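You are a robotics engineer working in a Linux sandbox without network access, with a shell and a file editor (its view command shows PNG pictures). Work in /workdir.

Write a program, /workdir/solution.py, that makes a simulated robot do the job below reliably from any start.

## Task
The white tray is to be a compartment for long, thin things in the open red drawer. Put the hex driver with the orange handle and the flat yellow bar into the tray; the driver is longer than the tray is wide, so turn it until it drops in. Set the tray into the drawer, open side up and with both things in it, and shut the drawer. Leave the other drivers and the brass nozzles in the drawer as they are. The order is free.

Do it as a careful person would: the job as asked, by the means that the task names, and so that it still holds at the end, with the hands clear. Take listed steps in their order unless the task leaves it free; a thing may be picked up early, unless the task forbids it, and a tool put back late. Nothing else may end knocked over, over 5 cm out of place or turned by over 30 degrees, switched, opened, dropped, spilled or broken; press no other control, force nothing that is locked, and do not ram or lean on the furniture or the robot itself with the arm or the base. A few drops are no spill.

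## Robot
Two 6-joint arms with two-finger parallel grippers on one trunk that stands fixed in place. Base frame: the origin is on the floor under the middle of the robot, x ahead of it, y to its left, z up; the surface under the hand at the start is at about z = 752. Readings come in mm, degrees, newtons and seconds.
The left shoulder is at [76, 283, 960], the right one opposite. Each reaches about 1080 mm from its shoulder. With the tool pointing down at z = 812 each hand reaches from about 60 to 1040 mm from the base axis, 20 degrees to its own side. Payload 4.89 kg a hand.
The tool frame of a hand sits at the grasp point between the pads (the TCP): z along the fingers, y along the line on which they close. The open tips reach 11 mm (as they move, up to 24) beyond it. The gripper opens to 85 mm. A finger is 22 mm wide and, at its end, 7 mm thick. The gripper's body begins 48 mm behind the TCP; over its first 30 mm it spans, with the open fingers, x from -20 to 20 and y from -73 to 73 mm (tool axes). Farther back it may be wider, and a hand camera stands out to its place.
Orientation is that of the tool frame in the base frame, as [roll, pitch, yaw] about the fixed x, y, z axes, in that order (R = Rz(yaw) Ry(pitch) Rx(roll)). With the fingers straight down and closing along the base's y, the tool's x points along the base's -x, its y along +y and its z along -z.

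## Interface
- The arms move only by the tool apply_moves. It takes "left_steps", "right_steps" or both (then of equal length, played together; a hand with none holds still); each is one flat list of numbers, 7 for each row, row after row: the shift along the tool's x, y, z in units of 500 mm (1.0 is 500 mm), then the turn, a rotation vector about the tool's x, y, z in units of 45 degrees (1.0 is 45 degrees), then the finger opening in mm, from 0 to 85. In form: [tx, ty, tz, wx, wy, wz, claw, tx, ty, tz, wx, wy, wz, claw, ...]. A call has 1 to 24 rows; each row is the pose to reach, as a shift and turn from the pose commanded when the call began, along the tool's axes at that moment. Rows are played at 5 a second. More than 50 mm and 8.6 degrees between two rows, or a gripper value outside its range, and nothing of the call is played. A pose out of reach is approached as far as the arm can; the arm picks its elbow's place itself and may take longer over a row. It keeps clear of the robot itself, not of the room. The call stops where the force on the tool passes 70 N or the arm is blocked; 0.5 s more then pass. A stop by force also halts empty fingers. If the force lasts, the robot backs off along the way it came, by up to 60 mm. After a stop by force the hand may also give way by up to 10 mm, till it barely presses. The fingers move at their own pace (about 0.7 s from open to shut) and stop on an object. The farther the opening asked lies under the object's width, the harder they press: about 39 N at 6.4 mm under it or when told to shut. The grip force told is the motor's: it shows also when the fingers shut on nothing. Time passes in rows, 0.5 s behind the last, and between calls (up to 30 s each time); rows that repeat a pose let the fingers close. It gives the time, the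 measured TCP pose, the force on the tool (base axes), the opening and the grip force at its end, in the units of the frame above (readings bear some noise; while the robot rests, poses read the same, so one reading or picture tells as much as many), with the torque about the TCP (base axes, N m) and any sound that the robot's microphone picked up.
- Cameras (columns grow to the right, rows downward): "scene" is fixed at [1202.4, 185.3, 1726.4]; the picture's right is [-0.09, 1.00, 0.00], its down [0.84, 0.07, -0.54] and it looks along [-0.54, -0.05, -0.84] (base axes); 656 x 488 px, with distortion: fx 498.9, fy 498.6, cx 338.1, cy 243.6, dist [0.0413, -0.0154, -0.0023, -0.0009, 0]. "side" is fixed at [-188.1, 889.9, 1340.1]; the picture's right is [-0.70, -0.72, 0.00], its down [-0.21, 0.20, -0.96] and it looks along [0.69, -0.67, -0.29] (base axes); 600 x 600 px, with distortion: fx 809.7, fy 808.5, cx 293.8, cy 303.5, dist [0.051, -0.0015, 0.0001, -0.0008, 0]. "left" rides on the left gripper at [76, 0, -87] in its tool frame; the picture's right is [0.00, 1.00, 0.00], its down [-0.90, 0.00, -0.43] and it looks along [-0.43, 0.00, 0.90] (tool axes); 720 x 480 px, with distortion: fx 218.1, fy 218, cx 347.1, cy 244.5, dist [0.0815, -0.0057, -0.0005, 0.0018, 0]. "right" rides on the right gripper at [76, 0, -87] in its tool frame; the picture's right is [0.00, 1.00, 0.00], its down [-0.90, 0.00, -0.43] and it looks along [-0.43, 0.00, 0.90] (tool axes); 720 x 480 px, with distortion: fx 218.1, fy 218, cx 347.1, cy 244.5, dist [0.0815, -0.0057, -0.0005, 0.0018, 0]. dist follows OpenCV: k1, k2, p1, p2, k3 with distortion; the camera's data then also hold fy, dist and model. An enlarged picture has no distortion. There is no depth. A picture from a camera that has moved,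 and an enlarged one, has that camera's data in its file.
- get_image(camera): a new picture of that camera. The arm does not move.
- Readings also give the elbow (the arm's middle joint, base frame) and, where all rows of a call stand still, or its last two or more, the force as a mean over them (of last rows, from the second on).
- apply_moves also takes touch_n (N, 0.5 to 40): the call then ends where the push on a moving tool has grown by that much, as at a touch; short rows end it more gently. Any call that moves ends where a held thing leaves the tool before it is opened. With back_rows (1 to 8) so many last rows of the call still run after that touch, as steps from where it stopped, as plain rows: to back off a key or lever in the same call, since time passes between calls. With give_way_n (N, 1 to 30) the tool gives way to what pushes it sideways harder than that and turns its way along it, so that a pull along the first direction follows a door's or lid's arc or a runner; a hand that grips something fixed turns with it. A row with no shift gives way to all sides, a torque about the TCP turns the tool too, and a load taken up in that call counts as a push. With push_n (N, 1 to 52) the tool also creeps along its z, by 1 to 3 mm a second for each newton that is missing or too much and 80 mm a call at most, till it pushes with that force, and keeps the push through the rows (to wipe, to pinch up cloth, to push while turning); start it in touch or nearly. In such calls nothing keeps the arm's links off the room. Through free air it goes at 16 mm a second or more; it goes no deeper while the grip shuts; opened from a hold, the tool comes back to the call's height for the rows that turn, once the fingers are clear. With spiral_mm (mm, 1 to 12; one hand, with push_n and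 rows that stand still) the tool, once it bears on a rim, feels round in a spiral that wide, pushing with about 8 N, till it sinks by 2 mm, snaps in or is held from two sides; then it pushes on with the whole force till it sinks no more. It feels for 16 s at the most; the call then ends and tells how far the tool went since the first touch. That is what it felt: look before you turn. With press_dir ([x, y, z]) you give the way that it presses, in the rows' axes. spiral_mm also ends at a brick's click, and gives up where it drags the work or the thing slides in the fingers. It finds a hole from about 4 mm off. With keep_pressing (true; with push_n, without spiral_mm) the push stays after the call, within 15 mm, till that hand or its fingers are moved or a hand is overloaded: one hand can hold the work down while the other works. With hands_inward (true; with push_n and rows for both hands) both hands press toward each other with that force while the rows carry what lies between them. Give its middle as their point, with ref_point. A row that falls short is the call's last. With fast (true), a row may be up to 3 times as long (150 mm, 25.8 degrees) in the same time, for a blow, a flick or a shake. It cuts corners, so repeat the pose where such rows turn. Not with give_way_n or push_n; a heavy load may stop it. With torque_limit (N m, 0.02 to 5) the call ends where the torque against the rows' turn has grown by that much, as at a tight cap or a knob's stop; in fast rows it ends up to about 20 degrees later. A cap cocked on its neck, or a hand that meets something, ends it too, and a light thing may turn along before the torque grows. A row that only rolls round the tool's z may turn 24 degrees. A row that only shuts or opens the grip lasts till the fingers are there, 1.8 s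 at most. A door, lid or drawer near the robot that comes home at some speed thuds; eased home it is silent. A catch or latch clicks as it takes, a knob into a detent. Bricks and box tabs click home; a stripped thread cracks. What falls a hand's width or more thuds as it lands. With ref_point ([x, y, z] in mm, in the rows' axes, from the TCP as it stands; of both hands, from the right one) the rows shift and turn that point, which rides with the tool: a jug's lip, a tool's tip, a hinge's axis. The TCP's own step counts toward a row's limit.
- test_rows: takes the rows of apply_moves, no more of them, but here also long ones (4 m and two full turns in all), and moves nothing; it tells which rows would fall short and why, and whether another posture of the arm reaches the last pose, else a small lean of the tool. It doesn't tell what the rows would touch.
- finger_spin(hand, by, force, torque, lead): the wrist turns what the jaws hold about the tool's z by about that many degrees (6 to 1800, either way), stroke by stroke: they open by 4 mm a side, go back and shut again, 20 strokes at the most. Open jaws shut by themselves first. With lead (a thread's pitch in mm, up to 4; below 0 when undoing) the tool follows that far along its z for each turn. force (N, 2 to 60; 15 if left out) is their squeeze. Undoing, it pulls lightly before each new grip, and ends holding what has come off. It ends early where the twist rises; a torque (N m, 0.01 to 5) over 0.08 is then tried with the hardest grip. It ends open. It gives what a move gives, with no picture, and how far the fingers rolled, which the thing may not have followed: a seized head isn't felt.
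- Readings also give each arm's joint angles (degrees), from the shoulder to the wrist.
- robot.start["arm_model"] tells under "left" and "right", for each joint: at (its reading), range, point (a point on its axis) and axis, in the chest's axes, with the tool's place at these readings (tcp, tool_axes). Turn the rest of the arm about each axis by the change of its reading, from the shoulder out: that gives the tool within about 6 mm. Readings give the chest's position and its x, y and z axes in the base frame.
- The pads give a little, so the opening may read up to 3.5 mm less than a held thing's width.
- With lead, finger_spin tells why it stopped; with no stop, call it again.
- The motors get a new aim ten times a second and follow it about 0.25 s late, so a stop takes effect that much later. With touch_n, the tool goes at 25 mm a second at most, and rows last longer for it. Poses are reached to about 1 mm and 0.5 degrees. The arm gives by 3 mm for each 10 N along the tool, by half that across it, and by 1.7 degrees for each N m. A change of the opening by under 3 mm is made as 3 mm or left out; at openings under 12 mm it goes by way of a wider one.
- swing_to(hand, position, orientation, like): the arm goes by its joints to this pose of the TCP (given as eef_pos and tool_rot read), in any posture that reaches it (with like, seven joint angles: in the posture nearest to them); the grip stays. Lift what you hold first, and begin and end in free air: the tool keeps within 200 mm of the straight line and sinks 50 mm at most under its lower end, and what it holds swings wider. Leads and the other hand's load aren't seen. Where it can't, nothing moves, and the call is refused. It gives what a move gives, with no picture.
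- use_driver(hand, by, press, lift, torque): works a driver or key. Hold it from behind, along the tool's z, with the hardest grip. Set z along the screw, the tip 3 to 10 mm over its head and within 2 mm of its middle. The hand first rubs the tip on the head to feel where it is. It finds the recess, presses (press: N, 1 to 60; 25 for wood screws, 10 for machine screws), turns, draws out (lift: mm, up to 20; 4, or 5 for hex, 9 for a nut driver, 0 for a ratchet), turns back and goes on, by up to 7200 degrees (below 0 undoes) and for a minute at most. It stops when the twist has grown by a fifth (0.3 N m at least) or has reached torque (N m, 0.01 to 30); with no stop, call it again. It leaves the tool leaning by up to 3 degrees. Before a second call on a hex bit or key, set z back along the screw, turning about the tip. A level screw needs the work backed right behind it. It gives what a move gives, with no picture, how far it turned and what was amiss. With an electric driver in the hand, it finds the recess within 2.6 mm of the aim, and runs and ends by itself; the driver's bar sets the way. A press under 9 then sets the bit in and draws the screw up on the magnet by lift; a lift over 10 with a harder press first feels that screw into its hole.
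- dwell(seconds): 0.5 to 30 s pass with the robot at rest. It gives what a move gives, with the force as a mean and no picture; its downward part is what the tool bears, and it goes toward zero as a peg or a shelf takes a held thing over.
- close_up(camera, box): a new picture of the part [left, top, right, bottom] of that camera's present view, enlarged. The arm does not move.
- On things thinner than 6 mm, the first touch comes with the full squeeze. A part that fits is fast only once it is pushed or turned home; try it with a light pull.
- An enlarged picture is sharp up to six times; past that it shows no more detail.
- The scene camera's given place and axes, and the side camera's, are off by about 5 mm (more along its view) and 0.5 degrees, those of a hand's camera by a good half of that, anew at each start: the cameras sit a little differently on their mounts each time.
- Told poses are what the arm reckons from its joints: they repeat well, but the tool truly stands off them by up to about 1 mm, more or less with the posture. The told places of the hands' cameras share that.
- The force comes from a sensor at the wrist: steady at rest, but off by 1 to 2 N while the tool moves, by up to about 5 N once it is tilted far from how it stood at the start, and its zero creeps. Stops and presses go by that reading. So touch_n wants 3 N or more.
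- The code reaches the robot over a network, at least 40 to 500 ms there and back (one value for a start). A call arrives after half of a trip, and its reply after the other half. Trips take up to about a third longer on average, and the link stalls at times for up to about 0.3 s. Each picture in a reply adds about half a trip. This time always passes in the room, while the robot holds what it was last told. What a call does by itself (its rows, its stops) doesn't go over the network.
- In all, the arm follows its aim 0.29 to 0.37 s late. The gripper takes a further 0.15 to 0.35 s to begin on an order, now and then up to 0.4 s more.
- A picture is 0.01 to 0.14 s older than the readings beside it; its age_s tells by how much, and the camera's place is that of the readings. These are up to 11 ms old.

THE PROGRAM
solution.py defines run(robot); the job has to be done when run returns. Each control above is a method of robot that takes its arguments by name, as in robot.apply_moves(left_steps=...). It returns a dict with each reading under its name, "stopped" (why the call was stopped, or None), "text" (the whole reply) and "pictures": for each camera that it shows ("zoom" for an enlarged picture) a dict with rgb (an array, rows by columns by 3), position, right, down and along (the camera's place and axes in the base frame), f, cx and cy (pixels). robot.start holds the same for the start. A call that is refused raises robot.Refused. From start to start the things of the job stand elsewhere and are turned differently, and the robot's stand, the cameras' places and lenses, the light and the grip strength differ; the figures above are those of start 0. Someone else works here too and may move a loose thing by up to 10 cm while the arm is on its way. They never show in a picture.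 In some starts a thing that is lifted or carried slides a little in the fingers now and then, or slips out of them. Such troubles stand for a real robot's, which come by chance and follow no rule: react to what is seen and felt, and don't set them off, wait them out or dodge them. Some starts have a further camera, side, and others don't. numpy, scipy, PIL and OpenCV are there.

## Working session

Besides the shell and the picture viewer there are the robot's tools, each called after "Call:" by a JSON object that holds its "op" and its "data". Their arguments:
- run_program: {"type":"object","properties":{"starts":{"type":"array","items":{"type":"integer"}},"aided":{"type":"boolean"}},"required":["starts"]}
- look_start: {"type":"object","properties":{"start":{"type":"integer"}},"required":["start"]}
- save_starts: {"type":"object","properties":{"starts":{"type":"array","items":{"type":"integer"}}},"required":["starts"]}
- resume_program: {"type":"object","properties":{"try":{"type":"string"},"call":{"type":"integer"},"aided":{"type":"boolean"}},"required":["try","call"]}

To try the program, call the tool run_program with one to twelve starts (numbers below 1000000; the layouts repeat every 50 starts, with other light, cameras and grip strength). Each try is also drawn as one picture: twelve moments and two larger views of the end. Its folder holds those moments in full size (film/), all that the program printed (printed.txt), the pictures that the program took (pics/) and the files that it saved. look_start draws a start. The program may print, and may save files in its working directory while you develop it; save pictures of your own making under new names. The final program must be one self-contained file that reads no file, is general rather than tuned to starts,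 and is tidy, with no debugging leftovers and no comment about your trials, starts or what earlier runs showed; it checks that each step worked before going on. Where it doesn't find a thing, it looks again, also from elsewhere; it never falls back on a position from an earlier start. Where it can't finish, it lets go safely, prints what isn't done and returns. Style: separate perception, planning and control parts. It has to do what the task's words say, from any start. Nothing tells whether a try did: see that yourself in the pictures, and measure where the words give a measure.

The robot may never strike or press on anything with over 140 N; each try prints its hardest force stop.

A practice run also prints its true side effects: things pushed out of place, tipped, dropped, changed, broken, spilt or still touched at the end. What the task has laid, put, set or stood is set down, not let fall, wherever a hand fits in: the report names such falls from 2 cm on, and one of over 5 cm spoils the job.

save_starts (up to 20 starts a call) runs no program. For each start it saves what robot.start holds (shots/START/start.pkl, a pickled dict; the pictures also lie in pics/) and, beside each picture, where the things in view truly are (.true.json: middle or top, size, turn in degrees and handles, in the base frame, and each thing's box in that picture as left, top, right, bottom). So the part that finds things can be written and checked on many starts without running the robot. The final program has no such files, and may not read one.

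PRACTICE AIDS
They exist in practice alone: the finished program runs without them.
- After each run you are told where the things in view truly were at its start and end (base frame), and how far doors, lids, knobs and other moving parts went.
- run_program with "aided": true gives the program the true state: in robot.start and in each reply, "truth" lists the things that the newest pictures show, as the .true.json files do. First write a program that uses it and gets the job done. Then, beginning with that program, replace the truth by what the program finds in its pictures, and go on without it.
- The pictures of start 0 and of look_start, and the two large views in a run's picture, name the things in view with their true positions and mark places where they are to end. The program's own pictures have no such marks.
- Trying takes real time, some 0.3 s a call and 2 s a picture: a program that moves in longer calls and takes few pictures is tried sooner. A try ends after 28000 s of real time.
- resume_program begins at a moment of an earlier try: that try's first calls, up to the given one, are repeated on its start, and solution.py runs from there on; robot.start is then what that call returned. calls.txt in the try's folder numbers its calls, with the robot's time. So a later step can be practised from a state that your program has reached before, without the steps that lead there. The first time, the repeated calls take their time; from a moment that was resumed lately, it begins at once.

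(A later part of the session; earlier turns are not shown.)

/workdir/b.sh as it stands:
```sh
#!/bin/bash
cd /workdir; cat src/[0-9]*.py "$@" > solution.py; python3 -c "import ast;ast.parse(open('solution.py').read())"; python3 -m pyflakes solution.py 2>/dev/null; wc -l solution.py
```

View /workdir/runs/028_start2102/film.png

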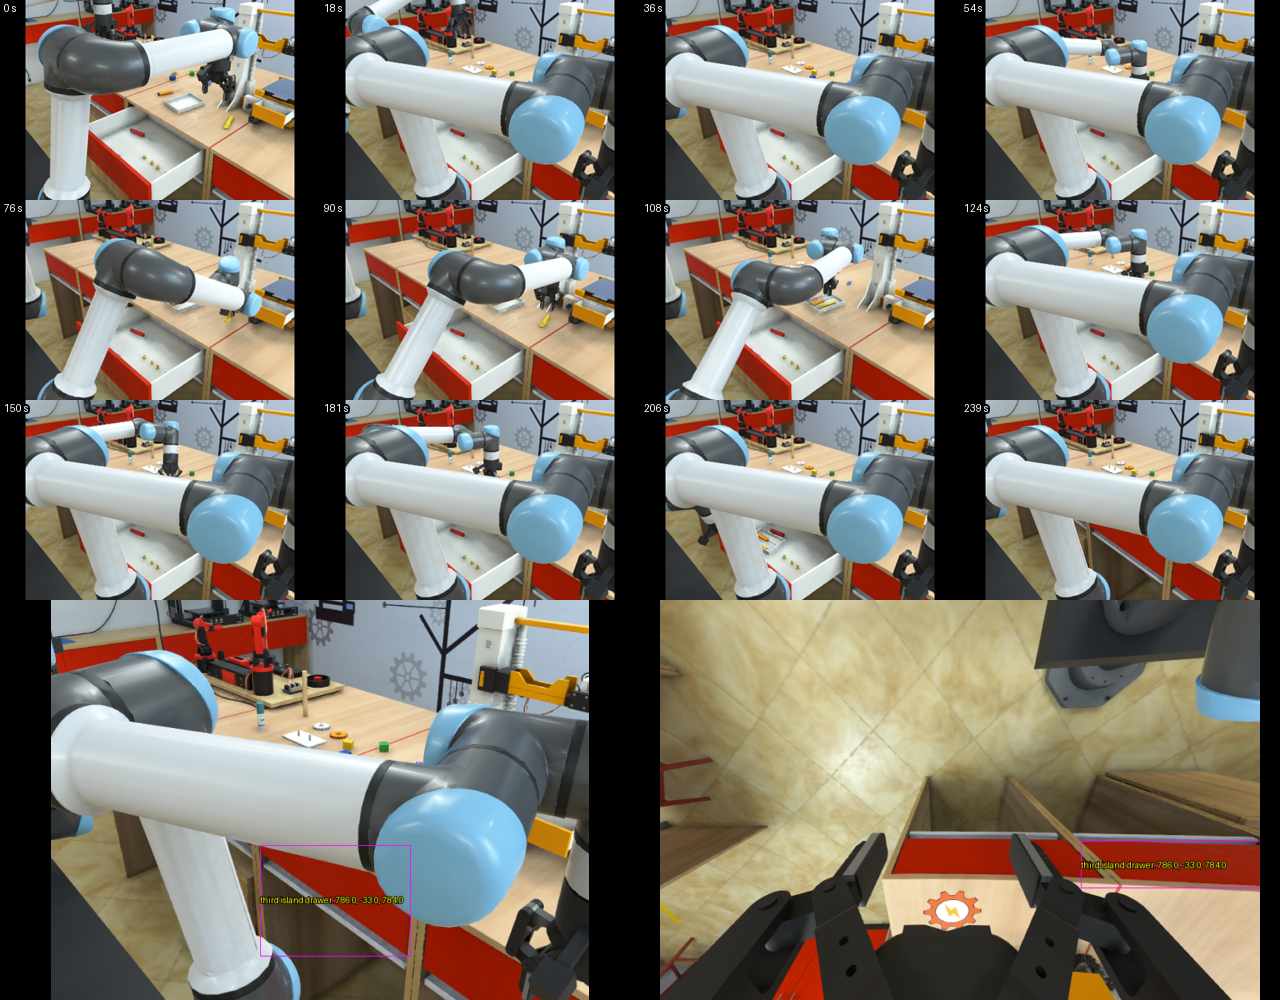

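View /workdir/runs/028_start1114/film.png

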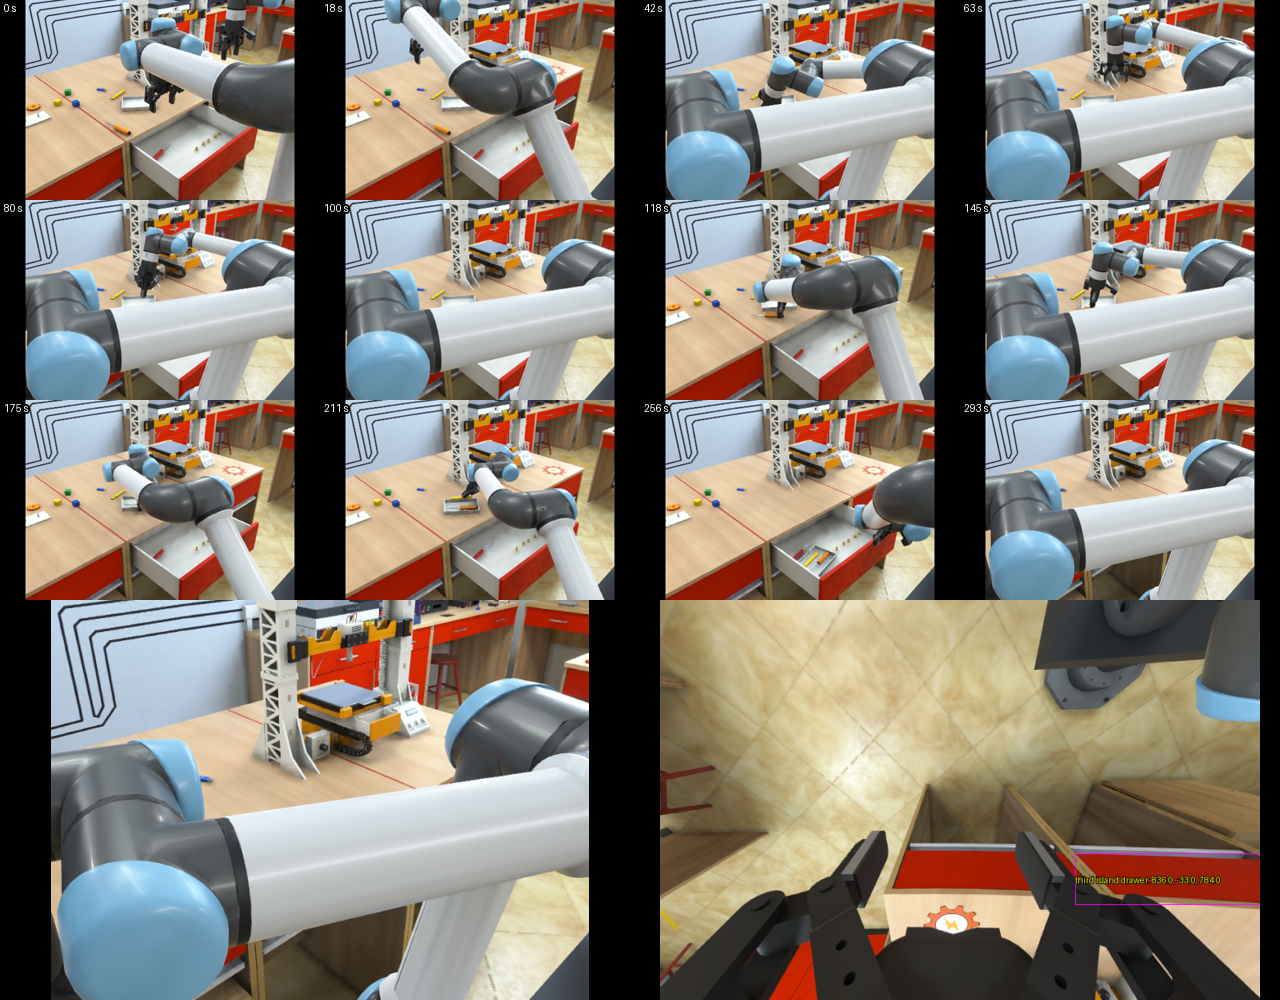

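Call:
{"op": "run_program", "data": {"starts": [3001,3103,3204,3306,3407,3508,3609,3710,3812,3913,4015,4143]}}

```text
start 3001: the program ran to its end; ended at 198 s after 97 calls; force stops 0; side effects: none; picture: runs/029_start3001/film.png
truly, at the start (base frame, mm): hex driver middle [834.0, 417.0, 910.0], turned 178.0 degrees; white sorting tray top [759.0, 224.0, 903.0], turned 166.0 degrees; test bar middle [899.0, -219.0, 905.0], turned -116.0 degrees; sorting tray middle [759.0, 224.0, 911.0], turned 166.0 degrees; inside of the third island drawer top [594.0, 17.0, 752.0], turned -90.0 degrees; third island drawer middle [536.0, 17.0, 784.0], slid to 300.0 (shut 0.0, open 312.0); printed cube middle [895.0, 310.0, 914.0], turned 0.0 degrees; gear board middle [905.0, 520.0, 913.0], turned 90.0 degrees; printed cube middle [965.0, 370.0, 914.0], turned 25.0 degrees; hex driver middle [647.0, 132.0, 762.0], turned -77.0 degrees; brass nozzle middle [547.0, -157.0, 762.0], turned -104.0 degrees; brass nozzle middle [548.0, -103.0, 762.0], turned -84.0 degrees
truly, at the end (base frame, mm): hex driver middle [837.0, 119.0, 765.0], turned -78.0 degrees; test bar middle [879.0, 122.0, 760.0], turned 101.0 degrees; sorting tray middle [854.0, 123.0, 763.0], turned -78.0 degrees; third island drawer middle [836.0, 17.0, 784.0], slid to -0.0 (shut 0.0, open 312.0)
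truly, parts that move: third island drawer slides from 0 (shut) to 312 (open) mm: 300 at the start, -0 to 300 on the way, -0 at the end; white printer model dial turns from 0 (shut) to 60 (open) degrees: -0 at the start, -0 to -0 on the way, -0 at the end; white printer print head slides from -90 (shut) to 90 (open) mm: 0 at the start, 0 to 0 on the way, 0 at the end; white printer gantry slides from -100 (shut) to 10 (open) mm: -0 at the start, -0 to -0 on the way, -0 at the end; second island drawer slides from 0 (shut) to 312 (open) mm: 0 at the start, 0 to 0 on the way, 0 at the end; second pull-out board slides from 0 (shut) to 300 (open) mm: 0 at the start, 0 to 0 on the way, 0 at the end; third pull-out board slides from 0 (shut) to 300 (open) mm: 0 at the start, 0 to 0 on the way, 0 at the end; fourth island drawer slides from 0 (shut) to 312 (open) mm: 0 at the start, 0 to 0 on the way, 0 at the end
Setback: the right hand did not get through (stopped in row 6 (right hand): the held thing left the tool; the commanded pose is now the measured one).
Done: both things lie in the tray, the tray is in the drawer, and the drawer is shut.

start 3103: the program ran to its end; ended at 213 s after 80 calls; force stops 0; side effects: none; picture: runs/029_start3103/film.png
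truly, at the start (base frame, mm): hex driver middle [729.0, 203.0, 910.0], turned 75.0 degrees; white sorting tray top [908.0, -34.0, 903.0], turned -125.0 degrees; test bar middle [692.0, -287.0, 905.0], turned 85.0 degrees; sorting tray middle [908.0, -34.0, 911.0], turned -125.0 degrees; inside of the third island drawer top [544.0, -33.0, 752.0], turned -90.0 degrees; third island drawer middle [486.0, -33.0, 784.0], slid to 300.0 (shut 0.0, open 312.0); hex driver middle [406.0, 87.0, 762.0], turned -78.0 degrees; brass nozzle middle [498.0, -243.0, 762.0], turned -77.0 degrees; brass nozzle middle [497.0, -207.0, 762.0], turned -104.0 degrees; hex driver middle [597.0, 82.0, 762.0], turned -77.0 degrees; brass nozzle middle [498.0, -153.0, 762.0], turned -84.0 degrees; brass nozzle middle [498.0, -60.0, 762.0], turned -97.0 degrees
truly, at the end (base frame, mm): hex driver middle [793.0, 52.0, 765.0], turned 101.0 degrees; test bar middle [833.0, 60.0, 760.0], turned 101.0 degrees; sorting tray middle [809.0, 57.0, 763.0], turned -78.0 degrees; third island drawer middle [786.0, -33.0, 784.0], slid to -0.0 (shut 0.0, open 312.0)
truly, parts that move: third island drawer slides from 0 (shut) to 312 (open) mm: 300 at the start, -0 to 300 on the way, -0 at the end; white printer gantry slides from -100 (shut) to 10 (open) mm: -0 at the start, -0 to -0 on the way, -0 at the end; white printer print head slides from -90 (shut) to 90 (open) mm: 0 at the start, 0 to 0 on the way, 0 at the end; white printer model dial turns from 0 (shut) to 60 (open) degrees: -0 at the start, -0 to -0 on the way, -0 at the end; white printer bed carriage slides from -50 (shut) to 30 (open) mm: -0 at the start, -0 to -0 on the way, -0 at the end; third pull-out board slides from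 0 (shut) to 300 (open) mm: 0 at the start, 0 to 0 on the way, 0 at the end; fourth island drawer slides from 0 (shut) to 312 (open) mm: 0 at the start, 0 to 0 on the way, 0 at the end; white printer home button slides from 0 (shut) to 3 (open) mm: -0 at the start, -0 to -0 on the way, -0 at the end
Done: both things lie in the tray, the tray is in the drawer, and the drawer is shut.

start 3204: the program ran to its end; ended at 167 s after 67 calls; force stops 0; side effects: none; picture: runs/029_start3204/film.png
truly, at the start (base frame, mm): hex driver middle [766.0, 288.0, 910.0], turned 0.0 degrees; white sorting tray top [842.0, 24.0, 903.0], turned -19.0 degrees; test bar middle [844.0, -167.0, 905.0], turned 166.0 degrees; sorting tray middle [842.0, 24.0, 911.0], turned -19.0 degrees; inside of the third island drawer top [594.0, 17.0, 752.0], turned -90.0 degrees; third island drawer middle [536.0, 17.0, 784.0], slid to 300.0 (shut 0.0, open 312.0); brass nozzle middle [548.0, -193.0, 762.0], turned -77.0 degrees; brass nozzle middle [547.0, -157.0, 762.0], turned -104.0 degrees; brass nozzle middle [548.0, -103.0, 762.0], turned -84.0 degrees; hex driver middle [647.0, 132.0, 762.0], turned -77.0 degrees; brass nozzle middle [549.0, -64.0, 762.0], turned -76.0 degrees; hex driver middle [456.0, 137.0, 762.0], turned -78.0 degrees; brass nozzle middle [548.0, -10.0, 762.0], turned -97.0 degrees; white printer model dial middle [1015.0, -225.0, 940.0], turned to -0.0 degrees (shut 0.0, open 60.0)
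truly, at the end (base frame, mm): hex driver middle [836.0, 115.0, 765.0], turned -78.0 degrees; test bar middle [876.0, 129.0, 760.0], turned 102.0 degrees; sorting tray middle [853.0, 120.0, 763.0], turned -79.0 degrees; third island drawer middle [836.0, 17.0, 784.0], slid to -0.0 (shut 0.0, open 312.0)
truly, parts that move: third island drawer slides from 0 (shut) to 312 (open) mm: 300 at the start, -0 to 300 on the way, -0 at the end; white printer model dial turns from 0 (shut) to 60 (open) degrees: -0 at the start, -0 to -0 on the way, -0 at the end; white printer gantry slides from -100 (shut) to 10 (open) mm: -0 at the start, -0 to -0 on the way, -0 at the end; second island drawer slides from 0 (shut) to 312 (open) mm: 0 at the start, 0 to 0 on the way, 0 at the end; third pull-out board slides from 0 (shut) to 300 (open) mm: 0 at the start, 0 to 0 on the way, 0 at the end; second pull-out board slides from 0 (shut) to 300 (open) mm: 0 at the start, 0 to 0 on the way, 0 at the end; fourth island drawer slides from 0 (shut) to 312 (open) mm: 0 at the start, 0 to 0 on the way, 0 at the end; white printer home button slides from 0 (shut) to 3 (open) mm: -0 at the start, -0 to -0 on the way, -0 at the end
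Done: both things lie in the tray, the tray is in the drawer, and the drawer is shut.

start 3306: the program ran to its end; ended at 177 s after 86 calls; force stops 0; side effects: none; picture: runs/029_start3306/film.png
truly, at the start (base frame, mm): hex driver middle [719.0, 183.0, 910.0], turned -2.0 degrees; white sorting tray top [727.0, 52.0, 903.0], turned 37.0 degrees; test bar middle [885.0, -172.0, 905.0], turned 28.0 degrees; sorting tray middle [727.0, 52.0, 911.0], turned 37.0 degrees; inside of the third island drawer top [544.0, 117.0, 752.0], turned -90.0 degrees; third island drawer middle [486.0, 117.0, 784.0], slid to 300.0 (shut 0.0, open 312.0); brass nozzle middle [498.0, -93.0, 762.0], turned -77.0 degrees; brass nozzle middle [497.0, -57.0, 762.0], turned -104.0 degrees; brass nozzle middle [498.0, -3.0, 762.0], turned -84.0 degrees; hex driver middle [406.0, 237.0, 762.0], turned -78.0 degrees; hex driver middle [597.0, 232.0, 762.0], turned -77.0 degrees; white printer model dial middle [965.0, -125.0, 940.0], turned to -0.0 degrees (shut 0.0, open 60.0)
truly, at the end (base frame, mm): hex driver middle [790.0, 215.0, 765.0], turned 102.0 degrees; test bar middle [831.0, 224.0, 760.0], turned 102.0 degrees; sorting tray middle [806.0, 220.0, 763.0], turned 102.0 degrees; third island drawer middle [786.0, 117.0, 784.0], slid to -0.0 (shut 0.0, open 312.0)
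truly, parts that move: third island drawer slides from 0 (shut) to 312 (open) mm: 300 at the start, -0 to 300 on the way, -0 at the end; white printer model dial turns from 0 (shut) to 60 (open) degrees: -0 at the start, -0 to -0 on the way, -0 at the end; white printer gantry slides from -100 (shut) to 10 (open) mm: -0 at the start, -0 to -0 on the way, -0 at the end; white printer bed carriage slides from -50 (shut) to 30 (open) mm: -0 at the start, -0 to -0 on the way, -0 at the end; third pull-out board slides from 0 (shut) to 300 (open) mm: 0 at the start, 0 to 0 on the way, 0 at the end; white printer home button slides from 0 (shut) to 3 (open) mm: -0 at the start, -0 to -0 on the way, -0 at the end; white printer load and eject button slides from 0 (shut) to 3 (open) mm: -0 at the start, -0 to -0 on the way, -0 at the end; fourth island drawer slides from 0 (shut) to 312 (open) mm: 0 at the start, 0 to 0 on the way, 0 at the end
Setback: the right hand did not get through (stopped in row 5 (right hand): the held thing left the tool; the commanded pose is now the measured one).
Done: both things lie in the tray, the tray is in the drawer, and the drawer is shut.

start 3407: the program ran to its end; ended at 149 s after 65 calls; force stops 0; side effects: none; picture: runs/029_start3407/film.png
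truly, at the start (base frame, mm): hex driver middle [861.0, 385.0, 910.0], turned 48.0 degrees; white sorting tray top [808.0, 221.0, 903.0], turned 14.0 degrees; test bar middle [906.0, -49.0, 905.0], turned 160.0 degrees; sorting tray middle [808.0, 221.0, 911.0], turned 14.0 degrees; inside of the third island drawer top [594.0, 17.0, 752.0], turned -90.0 degrees; third island drawer middle [536.0, 17.0, 784.0], slid to 300.0 (shut 0.0, open 312.0); brass nozzle middle [547.0, -157.0, 762.0], turned -104.0 degrees; brass nozzle middle [548.0, -193.0, 762.0], turned -77.0 degrees; brass nozzle middle [548.0, -103.0, 762.0], turned -84.0 degrees; brass nozzle middle [549.0, -64.0, 762.0], turned -76.0 degrees; brass nozzle middle [548.0, -10.0, 762.0], turned -97.0 degrees
truly, at the end (base frame, mm): hex driver middle [834.0, 116.0, 765.0], turned -77.0 degrees; test bar middle [875.0, 132.0, 760.0], turned 104.0 degrees; sorting tray middle [851.0, 121.0, 763.0], turned -78.0 degrees; third island drawer middle [836.0, 17.0, 784.0], slid to -0.0 (shut 0.0, open 312.0)
truly, parts that move: third island drawer slides from 0 (shut) to 312 (open) mm: 300 at the start, -0 to 300 on the way, -0 at the end; white printer model dial turns from 0 (shut) to 60 (open) degrees: -0 at the start, -0 to -0 on the way, -0 at the end; white printer print head slides from -90 (shut) to 90 (open) mm: 0 at the start, 0 to 0 on the way, 0 at the end; white printer gantry slides from -100 (shut) to 10 (open) mm: -0 at the start, -0 to -0 on the way, -0 at the end; second island drawer slides from 0 (shut) to 312 (open) mm: 0 at the start, 0 to 0 on the way, 0 at the end; second pull-out board slides from 0 (shut) to 300 (open) mm: 0 at the start, 0 to 0 on the way, 0 at the end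; third pull-out board slides from 0 (shut) to 300 (open) mm: 0 at the start, 0 to 0 on the way, 0 at the end; white printer bed carriage slides from -50 (shut) to 30 (open) mm: -0 at the start, -0 to -0 on the way, -0 at the end
Done: both things lie in the tray, the tray is in the drawer, and the drawer is shut.

start 3508: the program ran to its end; ended at 291 s after 109 calls; force stops 0; side effects: none; picture: runs/029_start3508/film.png
truly, at the start (base frame, mm): hex driver middle [689.0, 94.0, 910.0], turned -118.0 degrees; white sorting tray top [925.0, -45.0, 903.0], turned 138.0 degrees; test bar middle [746.0, -154.0, 905.0], turned -70.0 degrees; sorting tray middle [925.0, -45.0, 911.0], turned 138.0 degrees; inside of the third island drawer top [544.0, -83.0, 752.0], turned -90.0 degrees; third island drawer middle [486.0, -83.0, 784.0], slid to 300.0 (shut 0.0, open 312.0); hex driver middle [597.0, 32.0, 762.0], turned -77.0 degrees; hex driver middle [406.0, 37.0, 762.0], turned -78.0 degrees; printed cube middle [878.0, 210.0, 914.0], turned 0.0 degrees; brass nozzle middle [497.0, -257.0, 762.0], turned -104.0 degrees; brass nozzle middle [498.0, -203.0, 762.0], turned -84.0 degrees
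truly, at the end (base frame, mm): hex driver middle [821.0, 44.0, 765.0], turned -78.0 degrees; test bar middle [767.0, 33.0, 760.0], turned -84.0 degrees; sorting tray middle [798.0, 37.0, 763.0], turned 102.0 degrees; third island drawer middle [786.0, -83.0, 784.0], slid to 0.0 (shut 0.0, open 312.0)
truly, parts that move: third island drawer slides from 0 (shut) to 312 (open) mm: 300 at the start, -0 to 300 on the way, 0 at the end; white printer gantry slides from -100 (shut) to 10 (open) mm: -0 at the start, -0 to -0 on the way, -0 at the end; white printer model dial turns from 0 (shut) to 60 (open) degrees: -0 at the start, -0 to -0 on the way, -0 at the end; white printer bed carriage slides from -50 (shut) to 30 (open) mm: -0 at the start, -0 to -0 on the way, -0 at the end; third pull-out board slides from 0 (shut) to 300 (open) mm: 0 at the start, 0 to 0 on the way, 0 at the end; second island drawer slides from 0 (shut) to 312 (open) mm: 0 at the start, 0 to 0 on the way, 0 at the end; fourth island drawer slides from 0 (shut) to 312 (open) mm: 0 at the start, 0 to 0 on the way, 0 at the end
Setback: the left hand did not get through (stopped in row 9 (left hand): the held thing left the tool; the commanded pose is now the measured one).
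Setback: the right hand did not get through (stopped in row 7 (right hand): the held thing left the tool; the commanded pose is now the measured one).
Done: both things lie in the tray, the tray is in the drawer, and the drawer is shut.

start 3609: the program ran to its end; ended at 248 s after 114 calls; force stops 0; side effects: none; picture: runs/029_start3609/film.png
truly, at the start (base frame, mm): hex driver middle [820.0, 318.0, 910.0], turned -1.0 degrees; white sorting tray top [988.0, 26.0, 903.0], turned -13.0 degrees; test bar middle [1045.0, -111.0, 905.0], turned 174.0 degrees; sorting tray middle [988.0, 26.0, 911.0], turned -13.0 degrees; inside of the third island drawer top [594.0, -33.0, 752.0], turned -90.0 degrees; third island drawer middle [536.0, -33.0, 784.0], slid to 300.0 (shut 0.0, open 312.0); brass nozzle middle [547.0, -207.0, 762.0], turned -104.0 degrees; brass nozzle middle [548.0, -243.0, 762.0], turned -77.0 degrees; brass nozzle middle [548.0, -153.0, 762.0], turned -84.0 degrees; brass nozzle middle [549.0, -114.0, 762.0], turned -76.0 degrees; brass nozzle middle [548.0, -60.0, 762.0], turned -97.0 degrees; hex driver middle [456.0, 87.0, 762.0], turned -78.0 degrees; hex driver middle [647.0, 82.0, 762.0], turned -77.0 degrees
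truly, at the end (base frame, mm): hex driver middle [859.0, 98.0, 765.0], turned -77.0 degrees; test bar middle [817.0, 90.0, 760.0], turned 102.0 degrees; sorting tray middle [842.0, 95.0, 763.0], turned -78.0 degrees; third island drawer middle [836.0, -33.0, 784.0], slid to -0.0 (shut 0.0, open 312.0)
truly, parts that move: third island drawer slides from 0 (shut) to 312 (open) mm: 300 at the start, -0 to 300 on the way, -0 at the end; white printer print head slides from -90 (shut) to 90 (open) mm: 0 at the start, 0 to 0 on the way, 0 at the end; white printer gantry slides from -100 (shut) to 10 (open) mm: -0 at the start, -0 to -0 on the way, -0 at the end; white printer model dial turns from 0 (shut) to 60 (open) degrees: -0 at the start, -0 to -0 on the way, -0 at the end; white printer bed carriage slides from -50 (shut) to 30 (open) mm: -0 at the start, -0 to -0 on the way, -0 at the end; third pull-out board slides from 0 (shut) to 300 (open) mm: 0 at the start, 0 to 0 on the way, 0 at the end; second island drawer slides from 0 (shut) to 312 (open) mm: 0 at the start, 0 to 0 on the way, 0 at the end; second pull-out board slides from 0 (shut) to 300 (open) mm: 0 at the start, 0 to 0 on the way, 0 at the end
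Done: both things lie in the tray, the tray is in the drawer, and the drawer is shut.

start 3710: the program ran to its end; ended at 287 s after 117 calls; force stops 0; side effects: none; picture: runs/029_start3710/film.png
truly, at the start (base frame, mm): hex driver middle [871.0, 290.0, 910.0], turned -42.0 degrees; white sorting tray top [1030.0, -13.0, 903.0], turned 92.0 degrees; test bar middle [811.0, -152.0, 905.0], turned 98.0 degrees; sorting tray middle [1030.0, -13.0, 911.0], turned 92.0 degrees; inside of the third island drawer top [644.0, -33.0, 752.0], turned -90.0 degrees; third island drawer middle [586.0, -33.0, 784.0], slid to 300.0 (shut 0.0, open 312.0); brass nozzle middle [597.0, -207.0, 762.0], turned -104.0 degrees; brass nozzle middle [598.0, -153.0, 762.0], turned -84.0 degrees; brass nozzle middle [598.0, -243.0, 762.0], turned -77.0 degrees; brass nozzle middle [599.0, -114.0, 762.0], turned -76.0 degrees; brass nozzle middle [598.0, -60.0, 762.0], turned -97.0 degrees
truly, at the end (base frame, mm): hex driver middle [889.0, 62.0, 765.0], turned -78.0 degrees; test bar middle [929.0, 72.0, 760.0], turned 102.0 degrees; sorting tray middle [905.0, 67.0, 763.0], turned 102.0 degrees; third island drawer middle [886.0, -33.0, 784.0], slid to -0.0 (shut 0.0, open 312.0)
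truly, parts that move: third island drawer slides from 0 (shut) to 312 (open) mm: 300 at the start, -0 to 300 on the way, -0 at the end; white printer print head slides from -90 (shut) to 90 (open) mm: 0 at the start, 0 to 0 on the way, 0 at the end; white printer gantry slides from -100 (shut) to 10 (open) mm: -0 at the start, -0 to -0 on the way, -0 at the end; white printer model dial turns from 0 (shut) to 60 (open) degrees: -0 at the start, -0 to -0 on the way, -0 at the end; white printer bed carriage slides from -50 (shut) to 30 (open) mm: -0 at the start, -0 to -0 on the way, -0 at the end; third pull-out board slides from 0 (shut) to 300 (open) mm: 0 at the start, 0 to 0 on the way, 0 at the end; second island drawer slides from 0 (shut) to 312 (open) mm: 0 at the start, 0 to 0 on the way, 0 at the end; white printer home button slides from 0 (shut) to 3 (open) mm: -0 at the start, -0 to -0 on the way, -0 at the end
Setback: the right hand did not get through (stopped in row 5 (right hand): the held thing left the tool; the commanded pose is now the measured one).
Done: both things lie in the tray, the tray is in the drawer, and the drawer is shut.

start 3812: the program ran to its end; ended at 670 s after 356 calls; force stops 11, the hardest at 82 N; side effects: sort tray was dropped, not set down; picture: runs/029_start3812/film.png
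truly, at the start (base frame, mm): hex driver middle [849.0, 193.0, 910.0], turned -64.0 degrees; white sorting tray top [1011.0, 71.0, 903.0], turned 75.0 degrees; test bar middle [803.0, -222.0, 905.0], turned -95.0 degrees; sorting tray middle [1011.0, 71.0, 911.0], turned 75.0 degrees; inside of the third island drawer top [644.0, 17.0, 752.0], turned -90.0 degrees; third island drawer middle [586.0, 17.0, 784.0], slid to 300.0 (shut 0.0, open 312.0); hex driver middle [506.0, 137.0, 762.0], turned -78.0 degrees; hex driver middle [697.0, 132.0, 762.0], turned -77.0 degrees; brass nozzle middle [598.0, -193.0, 762.0], turned -77.0 degrees; brass nozzle middle [597.0, -157.0, 762.0], turned -104.0 degrees; brass nozzle middle [598.0, -10.0, 762.0], turned -97.0 degrees
truly, at the end (base frame, mm): hex driver middle [702.0, 19.0, 770.0], turned -103.0 degrees; white sorting tray top [736.0, 21.0, 761.0], turned 87.0 degrees; test bar middle [716.0, -5.0, 764.0], turned -104.0 degrees; sorting tray middle [736.0, 20.0, 768.0], turned 87.0 degrees; inside of the third island drawer top [644.0, 17.0, 752.0], turned -90.0 degrees; third island drawer middle [586.0, 17.0, 784.0], slid to 300.0 (shut 0.0, open 312.0)
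truly, parts that move: third island drawer slides from 0 (shut) to 312 (open) mm: 300 at the start, 300 to 300 on the way, 300 at the end; white printer model dial turns from 0 (shut) to 60 (open) degrees: -0 at the start, -0 to -0 on the way, -0 at the end; white printer gantry slides from -100 (shut) to 10 (open) mm: -0 at the start, -0 to -0 on the way, -0 at the end; white printer print head slides from -90 (shut) to 90 (open) mm: 0 at the start, 0 to 0 on the way, 0 at the end; fourth island drawer slides from 0 (shut) to 312 (open) mm: 0 at the start, 0 to 0 on the way, 0 at the end; white printer home button slides from 0 (shut) to 3 (open) mm: -0 at the start, -0 to -0 on the way, -0 at the end; third pull-out board slides from 0 (shut) to 300 (open) mm: 0 at the start, 0 to 0 on the way, 0 at the end; second island drawer slides from 0 (shut) to 312 (open) mm: 0 at the start, 0 to 0 on the way, 0 at the end
Setback: the left hand did not get through (stopped in row 6 (left hand): the held thing left the tool; the commanded pose is now the measured one).
Setback: the right hand did not get through (stopped in row 7 (right hand): the held thing left the tool; the commanded pose is now the measured one).
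Setback: the tray cannot be seen where expected.
Setback: the driver does not stay put.
Setback: the driver does not stay put.
Setback: the driver does not stay put.
Setback: the driver does not stay put.
Setback: the driver does not stay put.
Setback: the driver does not stay put.
Setback: the driver does not stay put.
Setback: the driver does not stay put.
Setback: the driver does not stay put.
Setback: the driver does not stay put.
Setback: the driver does not stay put.
Setback: the driver does not stay put.
Setback: the driver does not stay put.
Gave up: too many moves were needed. Not done: the driver is not in the tray; the bar is not in the tray; the tray is not in the drawer; the drawer is not shut.

start 3913: the program ran to its end; ended at 186 s after 79 calls; force stops 0; side effects: none; picture: runs/029_start3913/film.png
truly, at the start (base frame, mm): hex driver middle [874.0, 393.0, 910.0], turned -133.0 degrees; white sorting tray top [873.0, 33.0, 903.0], turned -26.0 degrees; test bar middle [805.0, -121.0, 905.0], turned 46.0 degrees; sorting tray middle [873.0, 33.0, 911.0], turned -26.0 degrees; inside of the third island drawer top [594.0, -33.0, 752.0], turned -90.0 degrees; third island drawer middle [536.0, -33.0, 784.0], slid to 300.0 (shut 0.0, open 312.0); hex driver middle [456.0, 87.0, 762.0], turned -78.0 degrees; brass nozzle middle [548.0, -243.0, 762.0], turned -77.0 degrees; brass nozzle middle [547.0, -207.0, 762.0], turned -104.0 degrees; hex driver middle [647.0, 82.0, 762.0], turned -77.0 degrees; brass nozzle middle [548.0, -153.0, 762.0], turned -84.0 degrees
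truly, at the end (base frame, mm): hex driver middle [838.0, 63.0, 765.0], turned -78.0 degrees; test bar middle [881.0, 70.0, 760.0], turned 100.0 degrees; sorting tray middle [854.0, 71.0, 763.0], turned 102.0 degrees; third island drawer middle [836.0, -33.0, 784.0], slid to -0.0 (shut 0.0, open 312.0)
truly, parts that move: third island drawer slides from 0 (shut) to 312 (open) mm: 300 at the start, -0 to 300 on the way, -0 at the end; white printer print head slides from -90 (shut) to 90 (open) mm: 0 at the start, 0 to 0 on the way, 0 at the end; white printer gantry slides from -100 (shut) to 10 (open) mm: -0 at the start, -0 to -0 on the way, -0 at the end; white printer model dial turns from 0 (shut) to 60 (open) degrees: -0 at the start, -0 to -0 on the way, -0 at the end; white printer bed carriage slides from -50 (shut) to 30 (open) mm: -0 at the start, -0 to -0 on the way, -0 at the end; second island drawer slides from 0 (shut) to 312 (open) mm: 0 at the start, 0 to 0 on the way, 0 at the end; second pull-out board slides from 0 (shut) to 300 (open) mm: 0 at the start, 0 to 0 on the way, 0 at the end; third pull-out board slides from 0 (shut) to 300 (open) mm: 0 at the start, 0 to 0 on the way, 0 at the end
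Setback: the fingers missed the driver.
Done: both things lie in the tray, the tray is in the drawer, and the drawer is shut.

start 4015: the program ran to its end; ended at 195 s after 77 calls; force stops 0; side effects: none; picture: runs/029_start4015/film.png
truly, at the start (base frame, mm): hex driver middle [641.0, 134.0, 910.0], turned 178.0 degrees; white sorting tray top [794.0, -12.0, 903.0], turned -155.0 degrees; test bar middle [799.0, -326.0, 905.0], turned -167.0 degrees; sorting tray middle [794.0, -12.0, 911.0], turned -155.0 degrees; inside of the third island drawer top [494.0, -33.0, 752.0], turned -90.0 degrees; third island drawer middle [436.0, -33.0, 784.0], slid to 300.0 (shut 0.0, open 312.0); brass nozzle middle [448.0, -243.0, 762.0], turned -77.0 degrees; brass nozzle middle [447.0, -207.0, 762.0], turned -104.0 degrees; brass nozzle middle [448.0, -153.0, 762.0], turned -84.0 degrees; brass nozzle middle [449.0, -114.0, 762.0], turned -76.0 degrees; white printer model dial middle [915.0, -275.0, 940.0], turned to -0.0 degrees (shut 0.0, open 60.0); hex driver middle [547.0, 82.0, 762.0], turned -77.0 degrees
truly, at the end (base frame, mm): hex driver middle [730.0, 82.0, 765.0], turned -78.0 degrees; test bar middle [772.0, 88.0, 760.0], turned -79.0 degrees; sorting tray middle [748.0, 88.0, 763.0], turned -78.0 degrees; third island drawer middle [736.0, -33.0, 784.0], slid to -0.0 (shut 0.0, open 312.0)
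truly, parts that move: third island drawer slides from 0 (shut) to 312 (open) mm: 300 at the start, -0 to 300 on the way, -0 at the end; white printer model dial turns from 0 (shut) to 60 (open) degrees: -0 at the start, -0 to -0 on the way, -0 at the end; white printer print head slides from -90 (shut) to 90 (open) mm: 0 at the start, 0 to 0 on the way, 0 at the end; white printer gantry slides from -100 (shut) to 10 (open) mm: -0 at the start, -0 to -0 on the way, -0 at the end; white printer bed carriage slides from -50 (shut) to 30 (open) mm: -0 at the start, -0 to -0 on the way, -0 at the end; white printer home button slides from 0 (shut) to 3 (open) mm: -0 at the start, -0 to -0 on the way, -0 at the end; fourth island drawer slides from 0 (shut) to 312 (open) mm: 0 at the start, 0 to 0 on the way, 0 at the end; white printer load and eject button slides from 0 (shut) to 3 (open) mm: -0 at the start, -0 to -0 on the way, -0 at the end
Setback: the fingers missed the bar.
Done: both things lie in the tray, the tray is in the drawer, and the drawer is shut.

start 4143: the program ran to its end; ended at 161 s after 67 calls; force stops 0; side effects: none; picture: runs/029_start4143/film.png
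truly, at the start (base frame, mm): hex driver middle [487.0, 372.0, 910.0], turned -124.0 degrees; white sorting tray top [664.0, 365.0, 903.0], turned -161.0 degrees; test bar middle [1012.0, 476.0, 905.0], turned 148.0 degrees; sorting tray middle [664.0, 365.0, 911.0], turned -161.0 degrees; inside of the third island drawer top [514.0, 114.0, 752.0], turned -45.0 degrees; third island drawer middle [473.0, 72.0, 784.0], slid to 300.0 (shut 0.0, open 312.0); printed cube middle [685.0, 698.0, 914.0], turned 45.0 degrees; brass nozzle middle [501.0, 62.0, 762.0], turned -52.0 degrees; brass nozzle middle [539.0, 25.0, 762.0], turned -31.0 degrees; brass nozzle middle [566.0, -3.0, 762.0], turned -39.0 degrees; brass nozzle middle [603.0, -43.0, 762.0], turned -59.0 degrees; memory stick middle [827.0, 573.0, 905.0], turned 75.0 degrees; brass nozzle middle [630.0, -68.0, 762.0], turned -32.0 degrees; hex driver middle [331.0, 101.0, 762.0], turned -33.0 degrees; hex driver middle [470.0, 232.0, 762.0], turned -32.0 degrees; printed cube middle [692.0, 790.0, 914.0], turned 70.0 degrees
truly, at the end (base frame, mm): hex driver middle [608.0, 362.0, 765.0], turned 147.0 degrees; test bar middle [633.0, 396.0, 760.0], turned 147.0 degrees; sorting tray middle [619.0, 375.0, 763.0], turned 147.0 degrees; third island drawer middle [685.0, 284.0, 784.0], slid to -0.0 (shut 0.0, open 312.0); gear board middle [543.0, 854.0, 913.0], turned 135.0 degrees; second island drawer middle [272.0, 698.0, 784.0], slid to 0.0 (shut 0.0, open 312.0); printed cube middle [685.0, 698.0, 914.0], turned 45.0 degrees
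truly, parts that move: third island drawer slides from 0 (shut) to 312 (open) mm: 300 at the start, -0 to 300 on the way, -0 at the end; white printer model dial turns from 0 (shut) to 60 (open) degrees: -0 at the start, -0 to -0 on the way, -0 at the end; white printer gantry slides from -100 (shut) to 10 (open) mm: -0 at the start, -0 to -0 on the way, -0 at the end; white printer print head slides from -90 (shut) to 90 (open) mm: 0 at the start, 0 to 0 on the way, 0 at the end; white printer bed carriage slides from -50 (shut) to 30 (open) mm: -0 at the start, -0 to -0 on the way, -0 at the end; third pull-out board slides from 0 (shut) to 300 (open) mm: 0 at the start, 0 to 0 on the way, 0 at the end; second island drawer slides from 0 (shut) to 312 (open) mm: 0 at the start, 0 to 0 on the way, 0 at the end
Done: both things lie in the tray, the tray is in the drawer, and the drawer is shut.
```

```bash
cat /tmp/fz_a.txt | cut -c1-170
```

```text
ok 100 of 100 cpu 7.5 moves [ 0 15 13 44 23  5]
```

View /workdir/runs/029_start3812/film.png

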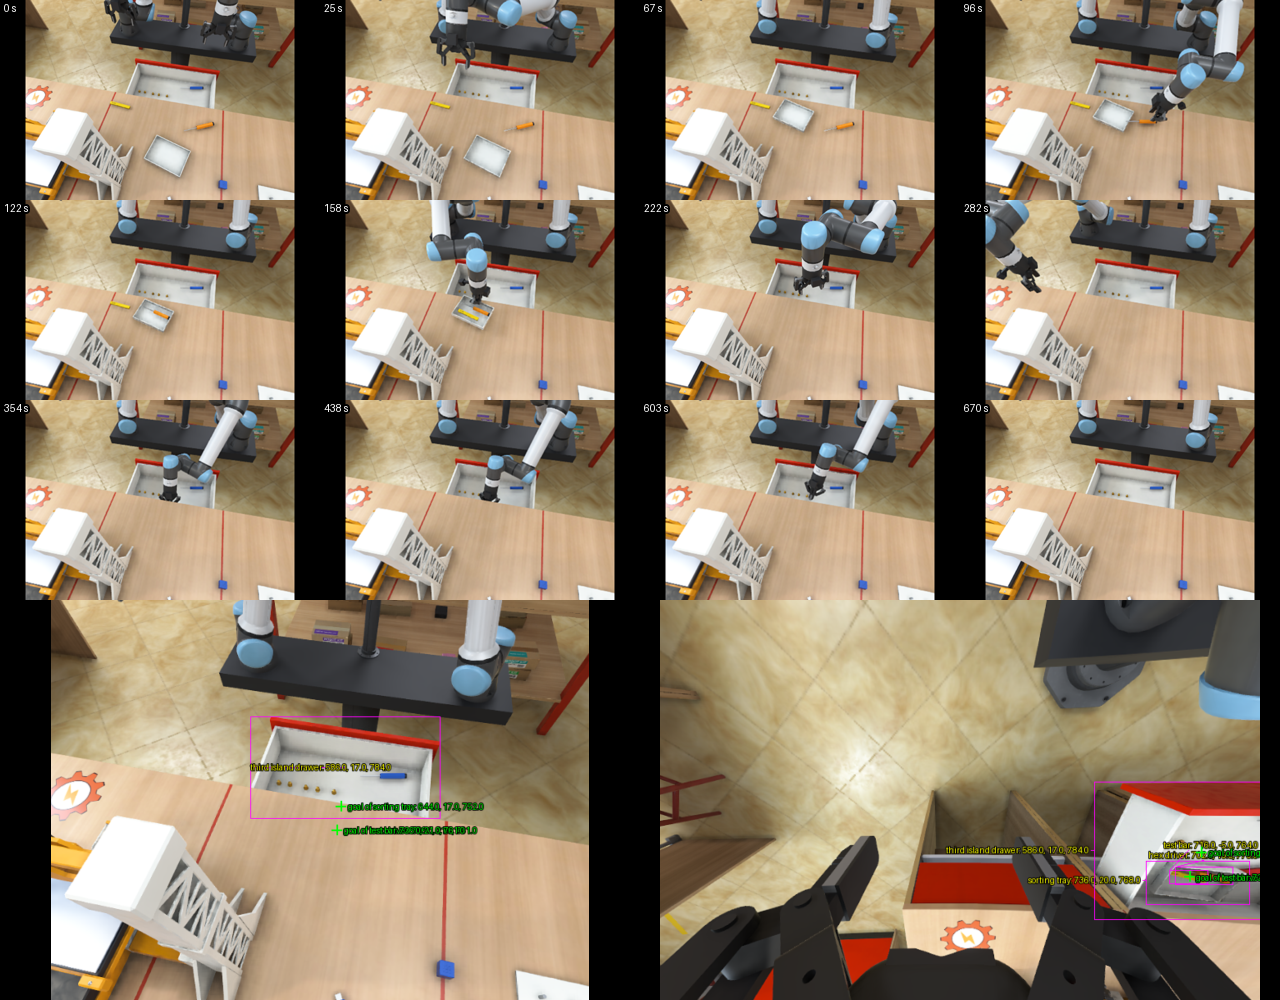

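```bash
cd /workdir/runs/029_start3812; awk '{printf "%s:%s:%s ", $1,$2,substr($4,1,5)} END{print ""}' calls.txt | cut -c1-2600; ls pics/*.png | xargs -n1 basename | tr '\n' ' ' | cut -c1-1200; cat pics/$(ls pics | grep zoom.json | head -1) | tr -d ' \n' | cut -c1-500
```

```text
1:4.2:apply 2:6.5:apply 3:6.7:get_i 4:13.0:apply 5:13.2:get_i 6:15.1:close 7:19.6:apply 8:23.1:apply 9:23.3:get_i 10:24.6:close 11:26.7:close 12:33.2:apply 13:36.5:apply 14:40.1:apply 15:43.5:apply 16:43.7:close 17:45.2:apply 18:47.7:apply 19:49.5:apply 20:50.8:apply 21:53.4:apply 22:54.7:apply 23:56.0:apply 24:57.6:apply 25:59.7:apply 26:59.8:close 27:66.9:apply 28:71.7:apply 29:71.9:close 30:73.4:apply 31:75.9:apply 32:77.6:apply 33:79.3:apply 34:79.4:close 35:81.8:apply 36:83.7:apply 37:85.7:apply 38:88.4:apply 39:88.7:get_i 40:90.3:close 41:96.0:apply 42:96.3:close 43:98.0:apply 44:100.5:apply 45:102.3:apply 46:104.0:apply 47:104.2:close 48:106.5:apply 49:106.7:close 50:108.2:apply 51:111.0:apply 52:112.6:apply 53:114.5:apply 54:114.6:close 55:121.7:apply 56:126.0:apply 57:126.2:close 58:127.7:apply 59:130.1:apply 60:132.0:apply 61:133.6:apply 62:133.8:close 63:136.4:apply 64:136.8:close 65:138.5:apply 66:141.1:apply 67:142.8:apply 68:144.6:apply 69:144.8:close 70:149.8:apply 71:149.9:close 72:151.7:apply 73:154.1:apply 74:156.0:apply 75:158.0:apply 76:158.2:close 77:161.1:apply 78:162.7:apply 79:165.0:apply 80:169.1:apply 81:169.3:get_i 82:170.6:close 83:175.7:apply 84:175.9:get_i 85:177.2:get_i 86:184.1:apply 87:184.3:get_i 88:186.3:close 89:188.1:apply 90:188.3:get_i 91:190.0:close 92:196.7:apply 93:201.5:apply 94:201.7:close 95:204.7:apply 96:207.3:apply 97:208.6:apply 98:210.7:apply 99:210.8:close 100:211.2:get_i 101:215.0:apply 102:215.1:get_i 103:221.1:apply 104:221.3:get_i 105:222.4:get_i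 106:227.4:apply 107:227.6:get_i 108:228.5:get_i 109:229.3:get_i 110:234.0:apply 111:238.2:apply 112:238.4:get_i 113:239.4:get_i 114:244.2:apply 115:248.6:apply 116:252.8:apply 117:253.0:get_i 118:258.1:apply 119:262.4:apply 120:262.6:get_i 121:267.2:apply 122:267.5:get_i 123:272.6:apply 124:272.7:get_i 125:277.4:apply 126:282.3:apply 127:282.5:get_i 128:288.4:apply 129:293.5:apply 130:293.7:get_i 131:299.7:apply 132:304.0:apply 133:304.2:get_i 134:307.8:apply 135:308.0:get_i 136:309.3:close 137:313.8:apply 138:313.9:close 139:317.0:apply 140:319.9:apply 141:322.4:apply 142:323.8:apply 143:325.7:apply 144:325.8:close 145:326.1:get_i 146:330.8:apply 147:331.0:close 148:334.1:apply 149:336.8:apply 150:339.4:apply 151:340.7:apply 152:342.5:apply 153:342.7:close 154:343.1:get_i 155:347.4:apply 156:347.7:close 157:350.9:apply 158:353.8:apply 159:356.2:apply 160:357.5:apply 161:359.4:apply 162:359.5:close 163:359.9:get_i 164:364.2:apply 165:364.4:close 166:367.5:apply 167:370.3:apply 168:372.9:apply 169:374.2:apply 170:376.3:apply 171:376.4:close 172:376.7:get_i 17
000_left.png 000_right.png 000_scene.png 000_side.png 004_left.png 007_left.png 008_zoom.png 012_left.png 013_zoom.png 015_zoom.png 022_zoom.png 035_zoom.png 039_zoom.png 046_zoom.png 052_left.png 053_zoom.png 056_zoom.png 062_zoom.png 064_zoom.png 071_zoom.png 075_zoom.png 081_zoom.png 083_zoom.png 089_zoom.png 092_zoom.png 098_zoom.png 104_right.png 105_zoom.png 107_right.png 108_scene.png 110_right.png 111_zoom.png 114_right.png 115_zoom.png 119_zoom.png 124_zoom.png 125_left.png 128_left.png 130_left.png 131_scene.png 133_left.png 134_right.png 135_left.png 139_left.png 140_side.png 145_left.png 148_left.png 151_left.png 153_left.png 157_right.png 160_right.png 164_left.png 166_left.png 167_zoom.png 169_zoom.png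 176_zoom.png 177_left.png 179_zoom.png 186_zoom.png 187_left.png 189_zoom.png 196_zoom.png 197_left.png 199_zoom.png 206_zoom.png 207_left.png 209_zoom.png 216_zoom.png 217_left.png 219_zoom.png 225_zoom.png 226_left.png 229_zoom.png 235_zoom.png 236_left.png 238_zoom.png 245_zoom.png 246_left.png 248_zoom.png 254_zoom.png 256_left.png 258_zoom.png 260_zoom.png 262_zoom.png 264_zoom.png 266_zoom.png 272_zoom.png 274_zoom.png 280_zoom.png 281_left.png 283_zoom.png 285_zo
{"position":[874.7,286.4,1298.3],"right":[-0.7054,-0.7088,0.0035],"down":[-0.6817,0.6799,0.27],"along":[-0.1938,0.188,-0.9629],"f":724.5,"cx":178.7,"cy":574.1,"age_s":0.105}
```

```bash
cd /workdir; ./b.sh dev/spy.py; cd runs/029_start3812/pics; python - <<'E'
import cv2,numpy as np
n=['098_zoom','104_right','105_zoom','115_zoom','166_left','167_zoom']
ims=[cv2.resize(cv2.imread(x+'.png'),(600,400)) for x in n]
for i,x in zip(ims,n): cv2.putText(i,x,(5,20),0,.7,(0,0,255),2)
cv2.imwrite('/workdir/v/a.png',np.vstack([np.hstack(ims[i:i+2]) for i in (0,2,4)]))
E
```

```text
2105 solution.py
```

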